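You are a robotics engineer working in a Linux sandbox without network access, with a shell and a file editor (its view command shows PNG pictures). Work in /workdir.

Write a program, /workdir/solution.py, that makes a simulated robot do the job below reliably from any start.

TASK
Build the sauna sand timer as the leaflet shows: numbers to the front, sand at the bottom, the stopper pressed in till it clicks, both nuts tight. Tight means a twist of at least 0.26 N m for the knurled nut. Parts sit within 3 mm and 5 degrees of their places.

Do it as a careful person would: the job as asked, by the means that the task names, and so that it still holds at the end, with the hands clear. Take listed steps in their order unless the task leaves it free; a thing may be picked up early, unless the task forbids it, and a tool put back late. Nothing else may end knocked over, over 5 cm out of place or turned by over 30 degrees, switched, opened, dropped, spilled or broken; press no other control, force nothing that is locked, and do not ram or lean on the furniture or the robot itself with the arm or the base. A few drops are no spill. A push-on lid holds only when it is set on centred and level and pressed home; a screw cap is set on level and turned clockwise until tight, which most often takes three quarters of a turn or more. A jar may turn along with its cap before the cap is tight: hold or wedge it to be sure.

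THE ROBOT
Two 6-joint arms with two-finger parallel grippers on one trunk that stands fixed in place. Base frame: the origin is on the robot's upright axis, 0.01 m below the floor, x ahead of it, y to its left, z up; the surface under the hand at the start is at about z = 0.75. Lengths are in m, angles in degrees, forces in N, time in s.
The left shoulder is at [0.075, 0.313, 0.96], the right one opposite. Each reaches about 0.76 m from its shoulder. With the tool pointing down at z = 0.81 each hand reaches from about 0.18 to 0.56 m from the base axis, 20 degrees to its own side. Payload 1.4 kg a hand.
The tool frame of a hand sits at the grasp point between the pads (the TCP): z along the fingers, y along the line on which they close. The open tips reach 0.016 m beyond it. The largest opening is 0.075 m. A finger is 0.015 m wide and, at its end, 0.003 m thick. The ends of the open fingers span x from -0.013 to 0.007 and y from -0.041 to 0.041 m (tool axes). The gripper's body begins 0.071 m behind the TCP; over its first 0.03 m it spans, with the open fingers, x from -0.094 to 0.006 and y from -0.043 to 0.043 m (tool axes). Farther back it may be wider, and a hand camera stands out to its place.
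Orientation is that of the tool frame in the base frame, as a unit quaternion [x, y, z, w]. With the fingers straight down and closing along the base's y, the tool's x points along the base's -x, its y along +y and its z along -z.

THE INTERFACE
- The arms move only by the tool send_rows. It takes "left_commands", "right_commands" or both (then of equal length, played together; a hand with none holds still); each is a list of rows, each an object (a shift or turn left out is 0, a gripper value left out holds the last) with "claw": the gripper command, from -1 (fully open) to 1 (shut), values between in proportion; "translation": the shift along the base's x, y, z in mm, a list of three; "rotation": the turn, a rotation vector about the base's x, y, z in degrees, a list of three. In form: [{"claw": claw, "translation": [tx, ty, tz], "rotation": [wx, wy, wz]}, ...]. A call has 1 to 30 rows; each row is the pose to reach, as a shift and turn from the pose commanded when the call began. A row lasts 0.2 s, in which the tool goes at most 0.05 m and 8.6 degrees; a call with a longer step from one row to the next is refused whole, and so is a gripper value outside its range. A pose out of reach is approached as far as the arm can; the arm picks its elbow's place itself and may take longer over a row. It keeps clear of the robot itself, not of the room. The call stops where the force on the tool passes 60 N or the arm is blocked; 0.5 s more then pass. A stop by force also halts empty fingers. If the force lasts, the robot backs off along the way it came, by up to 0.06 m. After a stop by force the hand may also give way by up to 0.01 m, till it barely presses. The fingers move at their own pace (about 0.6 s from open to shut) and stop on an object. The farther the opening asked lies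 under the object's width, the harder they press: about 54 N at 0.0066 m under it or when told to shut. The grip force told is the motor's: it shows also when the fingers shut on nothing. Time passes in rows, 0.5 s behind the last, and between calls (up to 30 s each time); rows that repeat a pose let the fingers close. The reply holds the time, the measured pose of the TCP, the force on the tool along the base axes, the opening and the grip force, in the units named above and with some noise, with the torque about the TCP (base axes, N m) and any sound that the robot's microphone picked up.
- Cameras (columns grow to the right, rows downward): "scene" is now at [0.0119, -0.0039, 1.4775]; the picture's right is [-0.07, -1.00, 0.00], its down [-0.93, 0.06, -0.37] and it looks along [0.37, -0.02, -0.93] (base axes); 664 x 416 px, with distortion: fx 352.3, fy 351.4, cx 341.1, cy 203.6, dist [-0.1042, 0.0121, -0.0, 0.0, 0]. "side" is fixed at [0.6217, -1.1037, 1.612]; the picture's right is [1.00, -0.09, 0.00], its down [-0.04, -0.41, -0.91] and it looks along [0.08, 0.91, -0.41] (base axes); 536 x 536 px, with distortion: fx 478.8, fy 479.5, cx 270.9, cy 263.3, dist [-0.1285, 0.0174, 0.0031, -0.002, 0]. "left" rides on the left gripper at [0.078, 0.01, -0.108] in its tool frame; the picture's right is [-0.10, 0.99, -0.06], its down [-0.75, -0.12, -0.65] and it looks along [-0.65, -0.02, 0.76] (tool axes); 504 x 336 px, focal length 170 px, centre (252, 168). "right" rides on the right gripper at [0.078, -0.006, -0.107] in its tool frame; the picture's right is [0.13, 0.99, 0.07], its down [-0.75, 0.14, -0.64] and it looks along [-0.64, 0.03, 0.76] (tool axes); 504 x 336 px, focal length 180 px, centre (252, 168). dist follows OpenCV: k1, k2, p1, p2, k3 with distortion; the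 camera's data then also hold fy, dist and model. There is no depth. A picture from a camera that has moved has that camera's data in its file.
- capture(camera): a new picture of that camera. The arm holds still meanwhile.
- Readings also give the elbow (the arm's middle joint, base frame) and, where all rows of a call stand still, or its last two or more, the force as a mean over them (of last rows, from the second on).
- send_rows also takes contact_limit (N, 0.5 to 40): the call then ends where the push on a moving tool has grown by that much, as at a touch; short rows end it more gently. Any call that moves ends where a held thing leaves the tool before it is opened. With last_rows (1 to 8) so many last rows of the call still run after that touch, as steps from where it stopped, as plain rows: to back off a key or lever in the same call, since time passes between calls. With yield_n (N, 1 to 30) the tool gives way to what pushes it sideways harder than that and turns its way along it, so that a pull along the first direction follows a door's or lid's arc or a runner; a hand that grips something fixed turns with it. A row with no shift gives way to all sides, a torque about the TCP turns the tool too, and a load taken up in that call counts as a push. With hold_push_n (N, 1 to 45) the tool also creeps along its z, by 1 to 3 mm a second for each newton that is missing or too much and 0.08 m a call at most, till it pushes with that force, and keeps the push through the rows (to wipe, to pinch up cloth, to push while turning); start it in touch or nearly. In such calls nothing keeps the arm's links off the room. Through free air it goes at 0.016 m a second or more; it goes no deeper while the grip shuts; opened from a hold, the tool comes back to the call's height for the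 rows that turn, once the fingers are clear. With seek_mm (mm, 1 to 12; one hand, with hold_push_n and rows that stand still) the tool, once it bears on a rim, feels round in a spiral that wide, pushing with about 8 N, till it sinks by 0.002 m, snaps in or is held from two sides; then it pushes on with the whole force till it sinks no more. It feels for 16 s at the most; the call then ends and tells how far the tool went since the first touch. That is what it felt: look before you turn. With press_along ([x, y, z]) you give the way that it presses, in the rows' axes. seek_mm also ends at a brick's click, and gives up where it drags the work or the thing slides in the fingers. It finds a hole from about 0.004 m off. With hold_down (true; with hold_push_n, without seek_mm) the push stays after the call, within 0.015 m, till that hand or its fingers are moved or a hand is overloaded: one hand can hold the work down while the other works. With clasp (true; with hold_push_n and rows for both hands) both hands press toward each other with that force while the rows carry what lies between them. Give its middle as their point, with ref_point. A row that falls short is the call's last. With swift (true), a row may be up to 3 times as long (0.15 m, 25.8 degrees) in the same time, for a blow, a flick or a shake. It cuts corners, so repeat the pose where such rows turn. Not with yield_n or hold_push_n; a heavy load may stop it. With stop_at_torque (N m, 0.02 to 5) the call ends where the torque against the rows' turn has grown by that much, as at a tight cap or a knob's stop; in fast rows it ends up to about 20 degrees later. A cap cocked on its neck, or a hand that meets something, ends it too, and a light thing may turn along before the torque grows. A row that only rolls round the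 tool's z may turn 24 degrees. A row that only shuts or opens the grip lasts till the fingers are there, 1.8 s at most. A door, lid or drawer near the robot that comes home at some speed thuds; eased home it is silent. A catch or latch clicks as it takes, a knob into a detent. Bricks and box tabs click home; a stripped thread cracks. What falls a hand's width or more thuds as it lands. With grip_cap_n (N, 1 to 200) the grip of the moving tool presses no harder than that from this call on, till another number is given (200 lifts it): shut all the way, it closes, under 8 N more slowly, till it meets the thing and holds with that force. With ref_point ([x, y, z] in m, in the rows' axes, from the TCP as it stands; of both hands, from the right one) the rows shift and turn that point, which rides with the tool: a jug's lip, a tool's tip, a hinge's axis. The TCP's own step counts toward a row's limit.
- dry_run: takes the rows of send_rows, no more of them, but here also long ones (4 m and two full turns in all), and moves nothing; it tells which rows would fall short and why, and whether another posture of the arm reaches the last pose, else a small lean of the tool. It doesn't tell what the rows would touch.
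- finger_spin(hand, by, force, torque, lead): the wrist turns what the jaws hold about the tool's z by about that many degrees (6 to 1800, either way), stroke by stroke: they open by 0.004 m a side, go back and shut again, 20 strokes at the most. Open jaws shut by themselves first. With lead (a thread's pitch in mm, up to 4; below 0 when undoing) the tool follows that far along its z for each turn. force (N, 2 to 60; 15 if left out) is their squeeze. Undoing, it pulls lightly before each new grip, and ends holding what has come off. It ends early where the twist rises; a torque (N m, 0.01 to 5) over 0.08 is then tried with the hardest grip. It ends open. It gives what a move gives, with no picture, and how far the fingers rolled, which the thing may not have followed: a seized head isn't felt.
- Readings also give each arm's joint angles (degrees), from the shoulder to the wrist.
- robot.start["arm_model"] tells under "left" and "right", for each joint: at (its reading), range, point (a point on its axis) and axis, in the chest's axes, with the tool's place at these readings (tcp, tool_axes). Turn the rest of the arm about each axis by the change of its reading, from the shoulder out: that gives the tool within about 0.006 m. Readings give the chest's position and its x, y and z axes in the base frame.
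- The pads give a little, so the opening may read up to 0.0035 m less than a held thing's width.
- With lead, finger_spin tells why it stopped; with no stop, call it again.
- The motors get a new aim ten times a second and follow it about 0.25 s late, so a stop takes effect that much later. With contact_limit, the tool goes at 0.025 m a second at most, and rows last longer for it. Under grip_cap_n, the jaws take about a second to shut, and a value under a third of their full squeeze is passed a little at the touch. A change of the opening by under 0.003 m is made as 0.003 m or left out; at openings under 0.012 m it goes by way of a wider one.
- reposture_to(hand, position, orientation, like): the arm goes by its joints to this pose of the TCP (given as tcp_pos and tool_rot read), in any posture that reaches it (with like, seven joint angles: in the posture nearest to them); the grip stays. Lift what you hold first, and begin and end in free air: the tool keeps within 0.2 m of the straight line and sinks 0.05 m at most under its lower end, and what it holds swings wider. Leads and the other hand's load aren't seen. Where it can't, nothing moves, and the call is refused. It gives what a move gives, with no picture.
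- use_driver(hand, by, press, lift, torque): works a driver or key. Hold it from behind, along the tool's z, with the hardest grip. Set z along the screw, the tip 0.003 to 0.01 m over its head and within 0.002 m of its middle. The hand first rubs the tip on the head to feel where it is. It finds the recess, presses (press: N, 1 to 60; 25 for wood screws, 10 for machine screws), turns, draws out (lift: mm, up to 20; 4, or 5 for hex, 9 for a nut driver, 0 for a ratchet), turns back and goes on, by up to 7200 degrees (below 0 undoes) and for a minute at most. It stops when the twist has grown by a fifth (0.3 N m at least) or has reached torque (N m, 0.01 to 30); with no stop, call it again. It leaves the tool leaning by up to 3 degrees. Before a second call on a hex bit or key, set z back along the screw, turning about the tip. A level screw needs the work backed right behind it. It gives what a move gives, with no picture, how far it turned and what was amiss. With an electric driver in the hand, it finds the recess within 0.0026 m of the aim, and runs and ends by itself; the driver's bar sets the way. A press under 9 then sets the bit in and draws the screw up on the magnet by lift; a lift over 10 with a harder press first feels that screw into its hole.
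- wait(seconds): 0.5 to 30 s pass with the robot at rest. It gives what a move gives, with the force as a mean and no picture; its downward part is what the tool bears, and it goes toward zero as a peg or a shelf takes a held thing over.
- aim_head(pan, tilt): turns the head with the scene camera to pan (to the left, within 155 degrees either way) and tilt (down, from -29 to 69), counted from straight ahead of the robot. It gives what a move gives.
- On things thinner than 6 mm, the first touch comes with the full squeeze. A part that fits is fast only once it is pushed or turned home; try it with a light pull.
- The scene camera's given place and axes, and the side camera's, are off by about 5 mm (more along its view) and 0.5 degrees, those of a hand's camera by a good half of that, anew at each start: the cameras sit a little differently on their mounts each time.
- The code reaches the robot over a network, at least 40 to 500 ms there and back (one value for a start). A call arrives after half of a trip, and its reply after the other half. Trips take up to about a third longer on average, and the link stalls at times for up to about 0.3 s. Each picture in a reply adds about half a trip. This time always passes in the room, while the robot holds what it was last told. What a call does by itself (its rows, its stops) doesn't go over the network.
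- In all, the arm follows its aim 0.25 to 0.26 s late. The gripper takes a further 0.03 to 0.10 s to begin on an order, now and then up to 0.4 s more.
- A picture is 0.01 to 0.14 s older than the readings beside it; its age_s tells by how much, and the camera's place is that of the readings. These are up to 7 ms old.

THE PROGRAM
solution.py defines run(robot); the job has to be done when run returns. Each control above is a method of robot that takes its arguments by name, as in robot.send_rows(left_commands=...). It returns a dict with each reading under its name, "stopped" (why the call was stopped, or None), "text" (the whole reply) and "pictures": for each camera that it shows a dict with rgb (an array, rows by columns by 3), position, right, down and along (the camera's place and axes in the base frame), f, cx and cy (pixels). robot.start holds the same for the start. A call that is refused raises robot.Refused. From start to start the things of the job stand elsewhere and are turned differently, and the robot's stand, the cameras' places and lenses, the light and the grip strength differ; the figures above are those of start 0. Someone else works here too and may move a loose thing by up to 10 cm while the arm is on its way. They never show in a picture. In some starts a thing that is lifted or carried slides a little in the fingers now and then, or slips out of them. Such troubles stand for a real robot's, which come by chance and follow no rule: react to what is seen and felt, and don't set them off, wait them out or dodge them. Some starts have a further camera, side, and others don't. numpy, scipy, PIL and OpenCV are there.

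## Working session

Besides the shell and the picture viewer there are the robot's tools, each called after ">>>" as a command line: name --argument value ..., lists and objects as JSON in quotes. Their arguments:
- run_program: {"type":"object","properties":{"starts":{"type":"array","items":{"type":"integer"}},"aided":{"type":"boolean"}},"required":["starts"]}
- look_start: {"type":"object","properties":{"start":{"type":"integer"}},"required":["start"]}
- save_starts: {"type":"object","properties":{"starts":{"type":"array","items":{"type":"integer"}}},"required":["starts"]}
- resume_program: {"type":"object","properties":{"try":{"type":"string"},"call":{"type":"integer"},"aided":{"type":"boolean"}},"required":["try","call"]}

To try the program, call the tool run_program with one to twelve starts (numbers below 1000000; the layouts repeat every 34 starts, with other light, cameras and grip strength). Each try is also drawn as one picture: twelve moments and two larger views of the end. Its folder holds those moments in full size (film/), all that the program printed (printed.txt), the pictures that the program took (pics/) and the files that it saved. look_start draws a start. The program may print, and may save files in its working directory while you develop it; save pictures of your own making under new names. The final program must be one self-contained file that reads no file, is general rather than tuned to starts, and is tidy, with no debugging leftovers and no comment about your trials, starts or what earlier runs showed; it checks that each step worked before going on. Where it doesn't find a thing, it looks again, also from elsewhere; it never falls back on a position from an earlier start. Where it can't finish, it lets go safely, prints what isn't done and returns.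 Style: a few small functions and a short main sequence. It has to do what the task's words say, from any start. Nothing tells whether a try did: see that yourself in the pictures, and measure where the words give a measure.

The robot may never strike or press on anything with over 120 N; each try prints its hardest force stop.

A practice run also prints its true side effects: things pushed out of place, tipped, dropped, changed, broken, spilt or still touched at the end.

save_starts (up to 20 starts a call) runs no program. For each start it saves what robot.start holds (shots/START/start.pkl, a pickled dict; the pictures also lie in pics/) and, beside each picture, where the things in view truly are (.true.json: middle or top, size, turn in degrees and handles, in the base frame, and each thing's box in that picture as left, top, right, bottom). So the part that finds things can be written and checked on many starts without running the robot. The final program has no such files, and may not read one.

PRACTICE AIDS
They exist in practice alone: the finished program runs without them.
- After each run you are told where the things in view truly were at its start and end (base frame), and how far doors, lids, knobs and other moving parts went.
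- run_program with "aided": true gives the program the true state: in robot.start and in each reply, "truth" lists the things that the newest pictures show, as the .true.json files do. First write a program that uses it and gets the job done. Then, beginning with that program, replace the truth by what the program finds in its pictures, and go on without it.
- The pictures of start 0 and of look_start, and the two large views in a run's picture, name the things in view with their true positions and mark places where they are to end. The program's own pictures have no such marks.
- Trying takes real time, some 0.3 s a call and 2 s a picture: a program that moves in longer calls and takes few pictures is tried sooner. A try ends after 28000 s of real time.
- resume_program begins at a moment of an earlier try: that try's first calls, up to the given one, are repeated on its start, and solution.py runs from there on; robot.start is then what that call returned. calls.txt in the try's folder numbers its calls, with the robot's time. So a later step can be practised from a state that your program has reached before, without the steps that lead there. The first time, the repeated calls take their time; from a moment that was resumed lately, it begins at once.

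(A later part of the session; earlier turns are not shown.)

```bash
cd /workdir; cat src/60_room.py src/65_rig.py src/70_survey.py src/85_finish.py
```

```text
# ---------------------------------------------------------------- reach and room

ARM_RADIUS = 0.05
HANDS_APART = 0.03
OFF_CHEST = 0.35
SAG = 0.006
PLAYS = (0.016, 0.008, 0.024)


def ease(model, hand, T):
    """From 0 at the edge of the arm's reach to 1 well inside it; below 0 out of reach."""
    joints, spare = model.joints_for(hand, T)
    slack = np.minimum(joints - JOINT_LOW, JOINT_HIGH - joints) - np.array([4, 4, 4, 4, 15, 4]) * DEG
    return min(1.0, (spare - 0.006) / 0.04, slack.min() / (12 * DEG))


def trust(model, hand, T):
    """1 for a pose unlike those at which things went wrong, and about half as much for each that it is like."""
    steps = [to_step(inverse(bad) @ T) / doubt(40, 40, 20, 20) for bad in model.mishaps[hand]]
    return np.prod([1 - 0.5 * np.exp(-0.5 * step @ step) for step in steps])


def hand_pieces(opening):
    return [(PALM, np.eye(4)), (CAMERA, np.eye(4))] + [(FINGER[s], pose((0, s * opening / 2, 0))) for s in (1, -1)]


def bones(model, hand, T):
    """Points along the middle of the forearm and wrist."""
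    elbow, forearm_end, wrist = arm_frames(hand, model.joints_for(hand, T)[0])[1][2:5]
    return np.vstack([np.linspace(elbow, forearm_end, 9), np.linspace(forearm_end, wrist, 4)])


def route(model, hand, T, height, back=0.0):
    """A way through the joints to a pose, that rises to a height, draws back and eases round its corners."""
    def drawn_back(at, distance):
        return pose(distance * unit((arm_root(hand) - carry(at, -WRIST_TO_TCP)) * (1, 1, 0))) @ at

    def joints(at):
        lacking = max(0.0, 0.006 - model.joints_for(hand, at)[1])
        return model.joints_for(hand, drawn_back(at, 1.5 * lacking))[0].clip(JOINT_LOW + 3 * DEG, JOINT_HIGH - 3 * DEG)

    def raised(at):
        rise = max(0, height - at[2, 3])
        return pose((np.clip(OFF_CHEST - at[0, 3], 0, rise / 2), 0, rise)) @ at

    start, path = model.where(hand), []
    up, over = raised(start), raised(T)
    stops = [start, up, drawn_back(up, back), drawn_back(over, back), over, T]
    for leg, (A, B) in enumerate(zip(stops, stops[1:])):
        a, b = joints(A), joints(B)
        length = max(np.linalg.norm((B - A)[:3, 3]) / 0.03, np.abs(b - a).max() / (7 * DEG))
        shares = eased(int(length + 2 * min(1, length) + 0.99))
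        path += [a + share * (b - a) if leg == 2 else joints(between(A, B, share)) for share in shares]
    return path or [joints(T)]


class Room:
    """All that a hand could run into, as points."""

    def __init__(self, model, hand, ignore=()):
        self.model, self.hand, self.floor = model, hand, model.where("board")[2, 3] - 1 * MM
        names = [n for n in KIT if n in model.values and n not in ignore and model.parents[n] != hand]
        clouds = [carry(model.where(n), KIT[n].cloud * model.size) for n in names]
        self.points = np.vstack([*clouds, carry(model.where("board"), LEAFLET.cloud), CHEST.cloud])
        self.padding, self.tree = np.zeros(len(self.points)), KDTree(self.points)
        if OTHER[hand] not in ignore:
            self.add_hand(model.where(OTHER[hand]), model.opening[OTHER[hand]])

    def add_hand(self, T, opening):
        skin = bones(self.model, OTHER[self.hand], T)[:, None] + np.vstack([np.eye(3), -np.eye(3)]) * ARM_RADIUS
        self.points = np.vstack([self.points, *skin, *(carry(T @ at, s.cloud) for s, at in hand_pieces(opening))])
        self.padding = np.append(self.padding, np.full(len(self.points) - len(self.padding), HANDS_APART))
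        self.tree = KDTree(self.points)

    def gap(self, T, opening, load=None):
        """The room round the hand at this pose, up to 30 mm. A load is a part's name and its pose in the hand."""
        points = carry(inverse(T), self.points)
        distances, nearest = self.tree.query(bones(self.model, self.hand, T), distance_upper_bound=0.12)
        gap = min(0.03, (distances - self.padding.take(nearest, mode="clip")).min() - ARM_RADIUS)
        for shape, at in hand_pieces(opening):
            spare = 0.0 if shape in FINGER.values() else 0.006
            local = points - at[:3, 3]
            near = beyond(shape.bounds, local) - self.padding < gap + spare
            gap = min(gap, carry(T @ at, shape.corners)[:, 2].min() - self.floor - spare,
                      (shape.gaps(local[near]) - self.padding[near]).min(initial=1) - spare)
        if load:
            local = carry(inverse(load[1]), points) / self.model.size
            gap = min(gap, beyond(KIT[load[0]].bounds, local).min(),
                      carry(T @ load[1], KIT[load[0]].cloud)[:, 2].min() - self.floor)
        return gap

    def best_opening(self, T, width):
        """The most room that fingers can have which are open round some width, and their opening for it."""
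        best = (-1.0, width)
        for opening in np.minimum(np.add(PLAYS, width), FULL_OPENING):
            best = max(best, (self.gap(T, opening), opening))
            if not -0.01 < best[0] < 0.007:
                break
        return best

    def way_to(self, T, load=None):
        """The shortest way to a pose that keeps well clear of everything, or else clearest; None if there is none."""
        model, hand = self.model, self.hand

        def gap(at):
            return self.gap(lifted(at, -SAG), model.opening[hand], load)

        def crowding(path, limit):
            total = 0.0
            for joints in np.linspace([model.joints[hand]] + path[:-1], path, 3, endpoint=False).reshape(-1, 6)[::-1]:
                at = model.hand_at(hand, joints)
                free = gap(at)
                wanted = min(0.022, *(least + 0.3 * np.linalg.norm(at[:3, 3] - end) for end, least in ends))
                total += max(0.0, wanted - free)
                if total >= limit or free < min(0.006, *(least for _, least in ends)):
                    return np.inf
            return total

        if self.gap(T, model.opening[hand], load) < -0.003:
            return None
        ends, best = [(end[:3, 3], gap(end) - 0.003) for end in (model.where(hand), T)], (np.inf, None)
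        for back, height in itertools.product((0, 0.08), self.floor + np.arange(0.05, 0.4, 0.04)):
            path = route(model, hand, T, height, back)
            best = min(best, (crowding(path, best[0]), path), key=score_of)
            if best[0] < 0.003:
                break
        return best[1]


# ---------------------------------------------------------------- moving and looking

EMPTY = 0.0015
STIFFNESS = np.array([80, 78, 80, 14, 10, 10])
FRICTION = np.array([0.22, 0.7, 0.62, 0.7, 0.45, 0.4]) * DEG
SWERVE = np.array([-0.7, -0.3, 0, 0, -1.5, -1.5]) * DEG
# Row by row: the share of a hop's height and of its swerve that is left.
HOP = ((1, 1), (1, 1), (1, 0.55), (0.95, 0.22), (0.7, 0.05), (0.47, 0), (0.3, 0), (0.16, 0), (0.06, 0), (0, 0), (0, 0))
HOP_HEIGHT = 0.012
PARKED = {hand: tool_pose((0.3, 0.53 * SIDE[hand], 1.0), 30 * SIDE[hand] * DEG, 70 * DEG) for hand in HANDS}


def line(A, B, step):
    """Poses from A to B, without A, a step or four degrees apart."""
    length = max(np.linalg.norm((B - A)[:3, 3]) / step, np.linalg.norm(turn_between(A, B)) / (4 * DEG))
    return [between(A, B, share) for share in np.linspace(0, 1, int(length) + 2)[1:]]


class Rig:
    """The robot together with the model. All poses are true ones, not the readings."""

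    def __init__(self, robot):
        self.robot, self.model, self.told = robot, Model(), {}
        self.parked, self.trim = set(), dict.fromkeys(HANDS, 0)
        self.grasp = self.taken_from = None
        self.holds_firmly = self.heard_click = self.after_mishap = False
        self.take_in(robot.start)
        self.aim = dict(self.told)

    def take_in(self, reply):
        self.reply = reply
        self.heard_click |= bool(re.search("heard:.*(snap|click)", reply["text"]))
        for hand in HANDS:
            axes = Rotation.from_quat(reply[hand + "_tool_rot"]).as_matrix()
            self.told[hand] = pose(reply[hand + "_tcp_pos"], axes)
            self.model.read(hand, self.told[hand], reply[hand + "_gripper_width"])

    def call(self, control, **arguments):
        try:
            self.take_in(control(**arguments))
        except self.robot.Refused as refusal:
            raise Trouble(f"a move was refused: {refusal}") from refusal

    def force(self, hand):
        return np.array(self.reply[hand + "_ft_force"])

    def twist(self, hand, name):
        """The torque with which a part resists being turned clockwise."""
        lever = (self.model.where(hand) - self.model.where(name))[:3, 3]
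        return self.reply[hand + "_ft_torque"][2] + np.cross(lever, self.force(hand))[2]

    def leaning(self, hand, joints, tip):
        """How far each joint has to be told to go on for a point of the hand to press straight down with 1 N."""
        T, points, axes = arm_frames(hand, joints + self.model.joint_errors(hand))
        return -np.cross(axes, (T @ tip)[:3, 3] - points) @ self.model.root_error(hand)[2, :3] / STIFFNESS

    def load(self, hand):
        """The part in a hand and its pose there, if any."""
        return next(((n, self.model.values[n]) for n in KIT if self.model.parents.get(n) == hand), None)

    def picture(self, camera):
        picture = Picture(camera, self.robot.capture(camera=camera)["pictures"][camera])
        if camera in HANDS and camera + " lens" not in self.model.values:
            self.model.put(camera + " lens", inverse(self.told[camera]) @ picture.told_pose,
                           doubt(2.5, 3.5, 0.35, 0.35), camera)
        return picture

    def look(self, *cameras, unsure=()):
        self.take_in(self.robot.wait(seconds=0.5))
        pictures = [self.picture(camera) for camera in cameras]
        for picture in pictures:
            align(self.model, picture, unsure)
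        return pictures

    def send(self, hand, aims, claw=None, **options):
        """Sends poses as rows, with more rows between those that lie too far apart, and then works the fingers."""
        poses = []
        for A, B in zip([self.aim[hand]] + aims, aims):
            count = int(max(np.linalg.norm((B - A)[:3, 3]) / 0.048, np.linalg.norm(turn_between(A, B)) / (8.2 * DEG)))
            poses += [between(A, B, share) for share in np.linspace(0, 1, count + 2)[1:]]
        poses = [pose(T[:3, 3].round(4), T[:3, :3]) for T in poses]
        for first in range(0, len(poses), 20):
            chunk, start = poses[first:first + 20], self.aim[hand]
            rows = [{"translation": ((T - start)[:3, 3] / MM).tolist(),
                     "rotation": (turn_between(start, T) / DEG).tolist()} for T in chunk]
            if claw is not None:
                rows.append({**rows[-1], "claw": claw})
            self.call(self.robot.send_rows, **{hand + "_commands": rows}, **options)
            self.aim[hand] = chunk[-1]
            if self.reply["stopped"]:
                self.aim[hand] = self.told[hand]
                raise Trouble(self.reply["stopped"])
            if "out of reach" in self.reply["text"]:
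                self.stay(hand)
                raise Trouble(f"the {hand} hand fell short")

    def stay(self, hand):
        """Tells a hand to be where it is, so that rows count from a known pose again."""
        self.aim[hand] = self.told[hand]
        self.call(self.robot.reposture_to, hand=hand, position=self.reply[hand + "_tcp_pos"],
                  orientation=self.reply[hand + "_tool_rot"], like=self.reply[hand + "_joint angles"])

    def drive(self, hand, path, **options):
        self.parked.discard(hand)
        self.send(hand, [arm_frames(hand, joints)[0] for joints in path], **options)

    def reaches(self, hand, T):
        joints, spare = self.model.joints_for(hand, T)
        return spare > 0.002 and np.minimum(joints - JOINT_LOW, JOINT_HIGH - joints).min() > 1.5 * DEG

    def follow(self, hand, poses, **options):
        if not all(self.reaches(hand, T) for T in poses):
            raise Trouble(f"the {hand} hand can't reach there")
        self.drive(hand, [self.model.joints_for(hand, T)[0] for T in poses], **options)

    def guide(self, hand, poses, push, **options):
        """Leads the hand through poses in spite of its friction, while it presses straight down by some newtons."""
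        path = np.array([self.model.joints_for(hand, T)[0] for T in poses])
        path += FRICTION * np.tanh(np.diff(path, axis=0, prepend=path[:1]) / (0.2 * DEG))
        self.follow(hand, [self.model.hand_at(hand, q + push * self.leaning(hand, q, PINCH)) for q in path], **options)

    def command(self, hand):
        """Where the hand would be if it had no friction and touched nothing."""
        return self.model.hand_at(hand, joint_angles(hand, self.aim[hand])[0])

    def slide(self, hand, T, step=0.01):
        self.follow(hand, line(self.command(hand), T, step))

    def rise(self, hand, height):
        """Goes straight up by so much, or as far as the arm reaches."""
        way = line(self.command(hand), lifted(self.model.where(hand), height), 0.005)
        self.follow(hand, list(itertools.takewhile(lambda T: self.reaches(hand, T), way)))

    def nudge(self, hand, shift):
        start, shares = self.command(hand), np.linspace(0, 1, 2 + int(np.sqrt(np.linalg.norm(shift) / (0.7 * MM))))
        self.follow(hand, [pose(shift * np.sin(share * np.pi / 2)) @ start for share in shares[1:]])

    def hop(self, hand, T):
        """Comes down on a pose with each joint from a set side, so that friction stops it by a known amount short."""
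        model = self.model
        model.backlash[hand] = np.sign(SWERVE) * BACKLASH
        low, high = (model.joints_for(hand, lifted(T, height))[0] for height in (0, HOP_HEIGHT))
        friction = np.sign(high - low + SWERVE) * FRICTION
        end = low - friction + self.trim[hand]
        path = [end + height * (high - low) + swerve * (SWERVE + 2.3 * friction) for height, swerve in HOP]
        if model.where(hand)[2, 3] < T[2, 3] + HOP_HEIGHT / 2:
            path.insert(0, model.joints[hand] + (high - low) / 2 + friction)
        self.follow(hand, [model.hand_at(hand, joints) for joints in path])
        model.backlash[hand] = np.sign(SWERVE) * BACKLASH

    def settle(self, hand, tip, goal, within):
        """Brings a frame that rides with the hand to a pose in free air, and learns how far off the joints stop."""
        model, T = self.model, goal @ inverse(tip)
        for leeway in np.linspace(1, 2.2, 7):
            self.hop(hand, T)
            gain = 0.6 if np.any(self.trim[hand]) else 0.9
            self.trim[hand] = self.trim[hand] + gain * (model.joints_for(hand, T)[0] - model.joints[hand])
            miss = (model.where(hand) @ tip - goal)[:3, 3]
            say('   settle', miss / MM, turn_between(T, model.where(hand)) / DEG, self.trim[hand] / DEG)
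            if np.all(np.abs(miss) < within * leeway):
                return
            if np.abs(self.trim[hand]).max() > 3 * DEG:
                break
        raise Trouble(f"the {hand} hand is held back")

    def travel(self, hand, T):
        path = Room(self.model, hand).way_to(T, self.load(hand))
        if not path:
            raise Trouble(f"the {hand} hand has no clear way")
        self.trim[hand] = 0
        self.drive(hand, path)

    def park(self, *hands):
        for hand in hands:
            if hand not in self.parked:
                self.travel(hand, PARKED[hand])
                self.parked.add(hand)

    def open(self, hand, opening):
        if abs(opening - self.model.opening[hand]) > 3 * MM:
            self.send(hand, [self.told[hand]], claw=max(-1.0, 1 - 2 * opening / FULL_OPENING))

    def shut(self, hand, squeeze):
        self.send(hand, [self.told[hand]], claw=1.0, grip_cap_n=squeeze)


# ---------------------------------------------------------------- the first look round

# Where on the board the kit keeps each part (mm), and how far from there to look first.
HOMES = {
    "glass": ((*GLASS_HOLDER, 2), 10), "scale": ((*SCALE_HOLDER, 1), 45), "crossbar": ((245, 97, 8), 45),
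    "washer 1": ((*WASHER_PEGS[0], 8), 10), "washer 2": ((*WASHER_PEGS[1], 8), 10),
    "spindle 1": ((*SPINDLE_PEGS[1], 0), 45), "spindle 2": ((*SPINDLE_PEGS[0], 0), 45),
    "stopper": ((140, -40, 0), 80), "nut 1": ((260, -85, 0), 110), "nut 2": ((260, -85, 0), 110),
}


def find_board(rig):
    """Finds the board and the base with the head camera, and leaves the head turned to them."""
    for pan, tilt in ((5, 55), (25, 50), (-20, 50), (5, 40)):
        rig.take_in(rig.robot.aim_head(pan=pan, tilt=tilt))
        model, picture = rig.model.copy(), rig.picture("scene")
        ahead = turn(2, pan * DEG) @ pose((0.47, 0, 0.752)) @ turn(2, -np.pi / 2)
        model.put("board", ahead, doubt(80, 8, 0, 10))
        model.put("base", pose(np.array((*JIG, 0)) * MM * model.size), doubt(1.5, 0, 0, 0.5), "board")
        find_mat(model, picture)
        if is_seen(model, [picture], "base"):
            align(model, picture)
            rig.model.adopt(model)
            return picture
    raise Trouble("the kit is nowhere to be seen")


def calibrate(rig, hand):
    """Learns how a hand and its camera really sit, from a few views of the board."""
    model = rig.model
    for index, (x, y, z, yaw, pitch) in enumerate(((200, -60, 230, 25, 70), (130, -30, 190, 55, 50),
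                                                   (240, 0, 180, -5, 60))):
        view = tool_pose(np.array((-x * SIDE[hand], y, z)) * MM, (90 - yaw * SIDE[hand]) * DEG, pitch * DEG)
        rig.travel(hand, model.where("board") @ view)
        picture = rig.picture(hand)
        if index == 0:
            fingers = [name for name in FINGERS if name.startswith(hand)]
            model.fit([picture], fingers, step=model.search([picture], fingers))
            find_mat(model, picture)
        align(model, picture)


def survey(rig):
    """Finds the kit, and learns the arms' errors. A part that doesn't show yet is looked for again in its turn."""
    for hand in HANDS:
        rig.drive(hand, route(rig.model, hand, PARKED[hand], PARKED[hand][2, 3]))
        rig.parked.add(hand)
    picture = find_board(rig)
    for name, (home, within) in HOMES.items():
        near = np.array(home) * MM * rig.model.size
        if not locate(rig.model, [picture], name, near, within * MM):
            rig.model.put(name, pose(near), doubt(2, 0.5, 0.5, 2), "board")
    for hand in ("right", "left"):
        calibrate(rig, hand)


# ---------------------------------------------------------------- pressing and screwing

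NUT_TURNS = 7
TIGHT = 0.26
# By how much a nut's twist has to pass that. Each time that the pads slip on it, less will do.
MARGINS = (0.12, 0.06, 0.03, 0.0)


def make_finger(rig, hand):
    """Shuts a hand where there is nothing for it to catch hold of."""
    rig.park(*HANDS)
    rig.shut(hand, 20)


def check_seat(rig, hand, name):
    """Sees how deep a part sits in its place."""
    pictures = rig.look(hand)
    follow_shift(rig.model, pictures, name, doubt(0.5, 2, 0.5, 0))
    if is_gone(rig.model, pictures, name):
        rig.model.hang(name, "board")
        raise Trouble(f"the {name} has left its place")


def press(rig, name):
    """Presses straight down on a part, harder and harder, till it clicks."""
    model = rig.model

    def top():
        return carry(model.where(name), 2 * KIT[name].middle * model.size)

    hand, T = steepest_pose(model, top())
    make_finger(rig, hand)
    rig.travel(hand, lifted(T, 0.02))
    check_seat(rig, hand, name)
    rig.settle(hand, FINGERTIP, pose(top() + 0.003 * UP, T[:3, :3]), 1.5 * MM)
    joints, leaning = joint_angles(hand, rig.aim[hand])[0], rig.leaning(hand, model.joints[hand], FINGERTIP)
    for force in range(4, 57, 4):
        rig.drive(hand, [joints + leaning * f for f in (force - 3, force - 2, force - 1, force, force)])
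        drift = (model.where(hand) @ FINGERTIP)[:3, 3] - top()
        say(' press', force, rig.force(hand), drift / MM)
        if rig.heard_click or np.linalg.norm(drift[:2]) > 0.008:
            break
    rig.drive(hand, [joints + leaning * f for f in range(force + 2, -1, -3)])
    rig.slide(hand, lifted(T, 0.025), 0.005)
    model.loosen(name, doubt(0.3, 1.5, 0.5, 0))
    model.loosen("base", NUDGED)
    if not rig.heard_click:
        raise Trouble(f"the {name} did not click")


def run_down(rig, hand, name, stroke, limit):
    """Turns the gripped nut through one stroke. Gives the twist at its end, or None if the nut got stiff."""
    model = rig.model
    foot = pose(model.where(name)[:3, 3])
    offset = pose((inverse(foot @ stroke[0]) @ model.where(hand))[:3, 3] * (1, 0, 1))
    poses = [foot @ T @ offset for T in (stroke[0], between(stroke[0], stroke[1], 0.35), *stroke[1:])]
    for half in (poses[:len(poses) // 2 + 1], poses[len(poses) // 2:]):
        try:
            rig.guide(hand, half, STEADYING, stop_at_torque=limit)
        except Trouble:
            return None
        say(' turned', rig.twist(hand, name), rig.force(hand), (model.where(hand) - half[-1])[:3, 3] / MM)
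        if rig.twist(hand, name) > limit:
            return None
    return rig.twist(hand, name)


def wind_up(rig, hand, name, friction):
    """Turns the gripped nut on in small steps till it is well tight. Gives the twist that it bore."""
    model, twists, borne = rig.model, [0.0], 0.0
    start, foot = model.where(hand), model.where(name)[:3, 3]
    for count in range(1, 10):
        rig.guide(hand, [swung(start, foot, count * 5 * DEG)], STEADYING)
        twists.append(rig.twist(hand, name) - friction)
        say(' wind', twists[-1], rig.force(hand), (inverse(model.where(hand)) @ model.where(name))[:3, 3] / MM)
        borne = max(borne, np.mean(twists[-2:]))
        rolled_off = abs(model.where(name, hand)[0, 3] - carry(inverse(start), foot)[0]) > 0.005
        if borne > TIGHT + MARGINS[0] or rolled_off or count >= 4 and borne < 0.07:
            break
    return borne


def tighten(rig, name):
    """Runs a nut down its rod stroke by stroke, and turns it tight."""
    model, (hand, stroke) = rig.model, longest_stroke(rig.model, name)
    frictions, stiff, windings, per_turn = [0.05], False, [], 360 / STROKE_STEP / (len(stroke) - 1)
    say('stroke', hand, len(stroke) * 8, np.arcsin(-stroke[0][2, 2]) / DEG)

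    def foot(height=0.0):
        return pose(model.where(name)[:3, 3] + height * UP)

    rig.park(OTHER[hand])
    rig.open(hand, NUT_OPENING)
    rig.travel(hand, foot(0.025) @ stroke[0])
    for count in range(int(2 * NUT_TURNS * per_turn)):
        if count % 3 == 0 or stiff:
            check_seat(rig, hand, name)
            say(' nut', model.values[name][:3, 3] / MM / model.size)
        rig.settle(hand, PINCH, foot() @ stroke[0] @ PINCH, np.array([1.3, 1.3, 2]) * MM)
        rig.shut(hand, 200 if stiff else 40)
        if stiff:
            margin = np.take(MARGINS, sum(borne > TIGHT / 2 for borne in windings), mode="clip")
            windings.append(wind_up(rig, hand, name, np.median(frictions)))
            tight, stiff = windings[-1] > TIGHT + margin, windings[-1] > TIGHT / 2
            say('wound', count, tight, windings[-1], np.median(frictions), model.values[name][2, 3] / MM / model.size)
        else:
            twist = run_down(rig, hand, name, stroke, 0.18 + 0.03 * min(len(windings), 4))
            tight, stiff = False, twist is None or count > (NUT_TURNS + 1.5) * per_turn
            frictions += [] if stiff else [twist]
        rig.open(hand, NUT_OPENING)
        if tight:
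            return rig.rise(hand, 0.035)
        reached = np.argmin([np.linalg.norm(turn_between(T, model.where(hand))) for T in stroke])
        rig.follow(hand, [foot(0.007) @ T for T in stroke[reached::-1]])
        model.loosen(name, doubt(0, 0.7, 0, 0))
        model.loosen("base", NUDGED)
    raise Trouble(f"{name} did not get tight")
```

```bash
cd /workdir/dev; cat dbg.py; cat c.py f.py s1.py; cat t_plan.py; cat build.py; cat ed.py
```

```text
# ---- practice harness
import pickle, time, traceback, base64, zlib, os
np.set_printoptions(precision=2, suppress=True, linewidth=200)
_LOG = []; _TXT = open('log.txt', 'w')
def say(*a): a[0] is None or print(f'[{_Spy.calls}]', *[round(float(x), 2) if isinstance(x, (float, np.floating)) else '(' + ' '.join(f'{v:.1f}' for v in x.ravel()) + ')' if isinstance(x, np.ndarray) else x for x in a], file=_TXT, flush=True)
_T0 = time.time(); _TROUBLES = [0]; _SC = [0]
class _Spy:
    calls = 0
    def __init__(s, robot): s.r = robot; s.extra = 'clock' not in robot.start; s.start = robot.wait(seconds=0.5) if s.extra else robot.start; s.Refused = robot.Refused
    def __getattr__(s, n):
        def f(**kw):
            if time.time() - _T0 > 60 * globals().get('MINUTES', 45) or _TROUBLES[0] > globals().get('TROUBLES', 2): raise RuntimeError('cap')
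            o = getattr(s.r, n)(**kw); _Spy.calls += 1
            if n == 'capture' and o.get('truth'):
                for t in o['truth']:
                    if t['name'] == 'minute scale' and _RIG[0].model.parents.get('scale') == 'base' and _SC[-1] != (t['centre'], t['tilt']): _SC.append((t['centre'], t['tilt'])); say('TRUE scale', *_SC[-1])
            _LOG.append(('call', _Spy.calls, n, kw, dict(o)))
            if n != 'capture':
                extra = [l for l in o['text'].split('\n') if not l.startswith(('clock', 'left_', 'right_', 'chest', 'head pan', 'left joints', 'right joints', 'truth'))]
                if extra: say('TEXT', extra)
            return o
        return f
_RIG = [None]
def snap(tag):
    rig = _RIG[0]; d = {k: v for k, v in vars(rig).items() if k not in ('robot', 'model', 'reply')}
    _LOG.append(('snap', _Spy.calls, tag, copy.deepcopy(vars(rig.model)), copy.deepcopy(d)))
_send = Rig.send
def _s(self, *a, **k):
    snap('send'); return _send(self, *a, **k)
Rig.send = _s
_pic = Rig.picture
def _p(self, *a, **k):
    snap('pic'); return _pic(self, *a, **k)
Rig.picture = _p
_init = Rig.__init__
def _i(self, robot):
    _init(self, robot); _RIG[0] = self
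    if _STATE:
        _Spy.calls, m, d = pickle.loads(zlib.decompress(base64.b64decode(_STATE[min(_STATE, key=lambda c: abs(c - robot.start['clock']))]))); vars(self.model).update(m); vars(self).update(d); self.take_in(robot.start); _Spy.calls += robot.extra
Rig.__init__ = _i
def _trace(name):
    g = globals()[name]
    def f(*a, **k):
        args = [x for x in a if isinstance(x, str)]; t = time.process_time(); snap(name + ' ' + ' '.join(args)); say('>', name, *args, *([f'{(time.time() - _T0) / 60:.1f} min'] if name in ('mount', 'tighten', 'straighten') else [])); _TROUBLES[0] += name == 'back_off'
        try: r = g(*a, **k)
        except Trouble as e: say('!', name, *args, e); raise
        if isinstance(r, (bool, np.bool_)): say('<', name, *args, r)
        return r
    globals()[name] = f; f.__name__ = name
for _n in _TRACE:
    if _n in globals(): _trace(_n)
STEPS = [(n, s and globals()[s.__name__]) for n, s in STEPS]
_survey, _fit, _STEP, _insert = survey, fit, [0], insert
def survey(rig):
    if 'board' not in rig.model.values: _survey(rig)
def fit(rig, name, finish):
    _STEP[0] += 1
    if _STEP[0] <= getattr(rig, 'stage', 0) or _STEP[0] in globals().get('SKIP', ()): return
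    if 'DROP' in globals():
        try: _fit(rig, name, None)
        except Trouble:
            for h in HANDS:
                if rig.load(h): let_go(rig, rig.load(h)[0])
    else: _fit(rig, name, finish)
    rig.stage = _STEP[0]
    if _STEP[0] == 11 and globals().get('FORWARD'):
        say('FORWARD test'); hand, touch = prodding_pose(rig.model, 1); make_finger(rig, hand)
        goal = lambda d: place_of(rig.model, 'scale') @ pose((0, d, 0)) @ touch
        rig.travel(hand, goal(STAND_OFF))
        for d in (12, 4, 0, -2, -4, -6, -7):
            if lean_of_scale(rig, hand) < -2.5 * MM: break
            rig.nudge(hand, 0.8 * (goal(d * MM) - rig.model.where(hand))[:3, 3])
        rig.slide(hand, pose((goal(STAND_OFF) - goal(0))[:3, 3]) @ rig.command(hand), 0.004)
        _fit(rig, name, finish)
def insert(rig, name, spin):
    if name in globals().get('DROP', ()):
        DROP.remove(name); hand = rig.model.parents[name]; d = np.random.default_rng(_Spy.calls).normal(size=2) * 0.006
        rig.rise(hand, 0.06); rig.open(hand, rig.model.opening[hand] + 0.008)
        rig.rise(hand, 0.07); rig.shut(hand, 20); raise Trouble('DROPPED')
    _insert(rig, name, spin)
_run = run
def run(robot):
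    global _T0; _T0 = time.time()
    _LOG.append(('call', 0, 'start', {}, dict(robot.start)))
    try: _run(_Spy(robot))
    except Exception: say(traceback.format_exc()); print(traceback.format_exc()[-200:])
    finally:
        snap('end'); say('cpu', round(time.process_time())); pickle.dump(_LOG, open('log.pkl', 'wb'))
MINUTES = 75; TROUBLES = 6
MINUTES = 45; TROUBLES = 5; SKIP = [7, 8, 9, 10, 11]
MINUTES = 12; TROUBLES = 0; SKIP = [2, 3, 4, 5, 6, 7, 8, 9, 10, 11]
_grips, _spot = [], []
_cg, _cs = choose_grip, choose_stopover
def choose_grip(model, name):
    _grips.append(_cg(model, name) if len(_grips) < 2 else _grips[0] if len(_grips) % 3 != 1 else _grips[1]); return _grips[-1]
def choose_stopover(model, name, last):
    _spot.append(_spot[0] if _spot else _cs(model, name, last)); return _spot[-1]
_lg = let_go
def _true(rig, tag):
    t = [x for x in _LOG if x[0] == 'call' and x[2] == 'capture'][-1][4].get('truth') or []
    say(tag, [(x['centre'], x['yaw'], x['tilt']) for x in t if 'scale' in x['name']], 'model lean', np.arcsin(rig.model.where('scale', 'board')[2, :2]) / DEG)
def let_go(rig, name):
    _true(rig, 'BEFORE'); say('foot', rig.model.where(name, 'board')[:3, 3] / MM, rig.force(rig.model.parents[name])); _lg(rig, name)
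def mount(rig, name):
    take_stock(rig, name); read_scale(rig)
    for i in range(5):
        take(rig, name); _true(rig, 'TAKEN')
        try: set_down(rig, name)
        finally: _true(rig, 'AFTER')
        rig.park(*HANDS)
    raise RuntimeError('done')
from lib import *
import lib
def truth_model(i):
    TT,k=layout(i); m=Model(); m.values['size'][0]=k
    for h in HANDS: m.read(h,PARKED[h],.075); m.put(h+' lens',pose((.078,0,-.108),np.array([[0,1,0],[-.76,0,-.65],[-.65,0,.76]]).T),doubt(1,1,1,1),h)
    m.put('board',TT['board'],doubt(1,1,1,1))
    for a in('spindle','washer','nut'):
        if (inverse(TT['board'])@TT[a+' 1'])[0,3]**2>(inverse(TT['board'])@TT[a+' 2'])[0,3]**2: TT[a+' 1'],TT[a+' 2']=TT[a+' 2'],TT[a+' 1']
    TT['crossbar'][2,3]=TT['board'][2,3]+.008*k
    for n in list(KIT)[2:]: m.put(n,inverse(TT['board'])@TT[n],doubt(1,1,1,1),'board')
    return m
def pit(T): return round(np.degrees(np.arcsin(-T[2,2])))
if __name__=='__main__':
  lib.say=lambda *a:0
  for i in map(int,sys.argv[1:]):
    m=truth_model(i); t0=time.time(); out=[]
    for n in list(PARTS)[:int(os.environ.get("N",99))]:
        s=n[:2]+':'
        try:
            for leg in range(4):
                g=choose_grip(m,n); s+=f'{g.hand[0]}{g.score*100:.0f}/{pit(g.pose)}'+('w' if n=='crossbar' and g.width<.03 else 'f' if g.width<.006 else '')
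                m.put(n,inverse(g.pose),np.zeros(6),g.hand); m.opening[g.hand]=g.width
                if g.firm and best_spin(m,n,way_in(m,n))[0]>.05: break
                at=inverse(m.where('board'))@choose_stopover(m,n,np.eye(4)); m.put(n,at,np.zeros(6),'board'); s+=f'>{at[0,3]*1000:.0f},{heading(at)/DEG:.0f}>'
        except Trouble as e: s+='FAIL'
        m.put(n,pose(np.array(PARTS[n].place)*MM*m.size),doubt(1,1,1,1),'base')
        if n=='stopper': h,T=steepest_pose(m,carry(m.where(n),UP*.023*m.size)); s+=f'[{h[0]}{pit(T)}]'
        if 'nut' in n: h,S=longest_stroke(m,n); s+=f'[{h[0]}{pit(S[0])},{len(S)*8}]'
        out.append(s)
    print(f'{i:2d}',' '.join(out),f'{time.time()-t0:.0f}s',flush=True)
# build.py [final] | [extra.py] [resume RUN CALL [RUN CALL ...]]
import sys,glob,pickle,zlib,base64,re
a=sys.argv[1:]; s=''.join(open(f).read() for f in sorted(glob.glob('/workdir/src/*.py')))
if 'final' in a:
    s=re.sub(r'^ *say\(.*\n','',s,flags=re.M).rstrip()+'\n'
else:
    for f in a:
        if f.endswith('.py'): s+='\n'+open(f).read()
    st={}
    if 'resume' in a:
      r=a[a.index('resume')+1:]
      for run,c in zip(r[::2],r[1::2]):
        L=pickle.load(open(f'/workdir/runs/{run}/log.pkl','rb'))
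        e=[x for x in L if x[0]=='snap' and x[1]==int(c) and x[2] not in('send','pic')] or [x for x in L if x[0]=='snap' and x[1]==int(c)]
        clock=[x[4]['clock'] for x in L if x[0]=='call' and x[1]<=int(c) and 'clock' in x[4]][-1]
        st[clock]=base64.b64encode(zlib.compress(pickle.dumps((e[-1][1],e[-1][3],e[-1][4])))).decode(); print('state',e[-1][2],clock); del L
    s+=f'\n_STATE={st!r}\n_TRACE="survey mount take insert press tighten search_for read_scale confirm set_down locate back_off straighten rock_back prod_scale come_close".split()\n'+open('/workdir/dev/dbg.py').read()
open('/workdir/solution.py','w').write(s); compile(s,'s','exec')
def sub(f,a,b):
    f='/workdir/src/'+[x for x in __import__('os').listdir('/workdir/src') if f in x][0] if '/' not in f else f
    s=open(f).read(); assert s.count(a)==1,(f,s.count(a),a); open(f,'w').write(s.replace(a,b))
def redef(f,start,end,new):
    "replaces from the text `start` up to (not including) the text `end`"
    f='/workdir/src/'+[x for x in __import__('os').listdir('/workdir/src') if f in x][0]
    s=open(f).read(); assert s.count(start)==1,(f,s.count(start),start); i=s.index(start); j=s.index(end,i+1) if end else len(s); open(f,'w').write(s[:i]+new+s[j:])
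```

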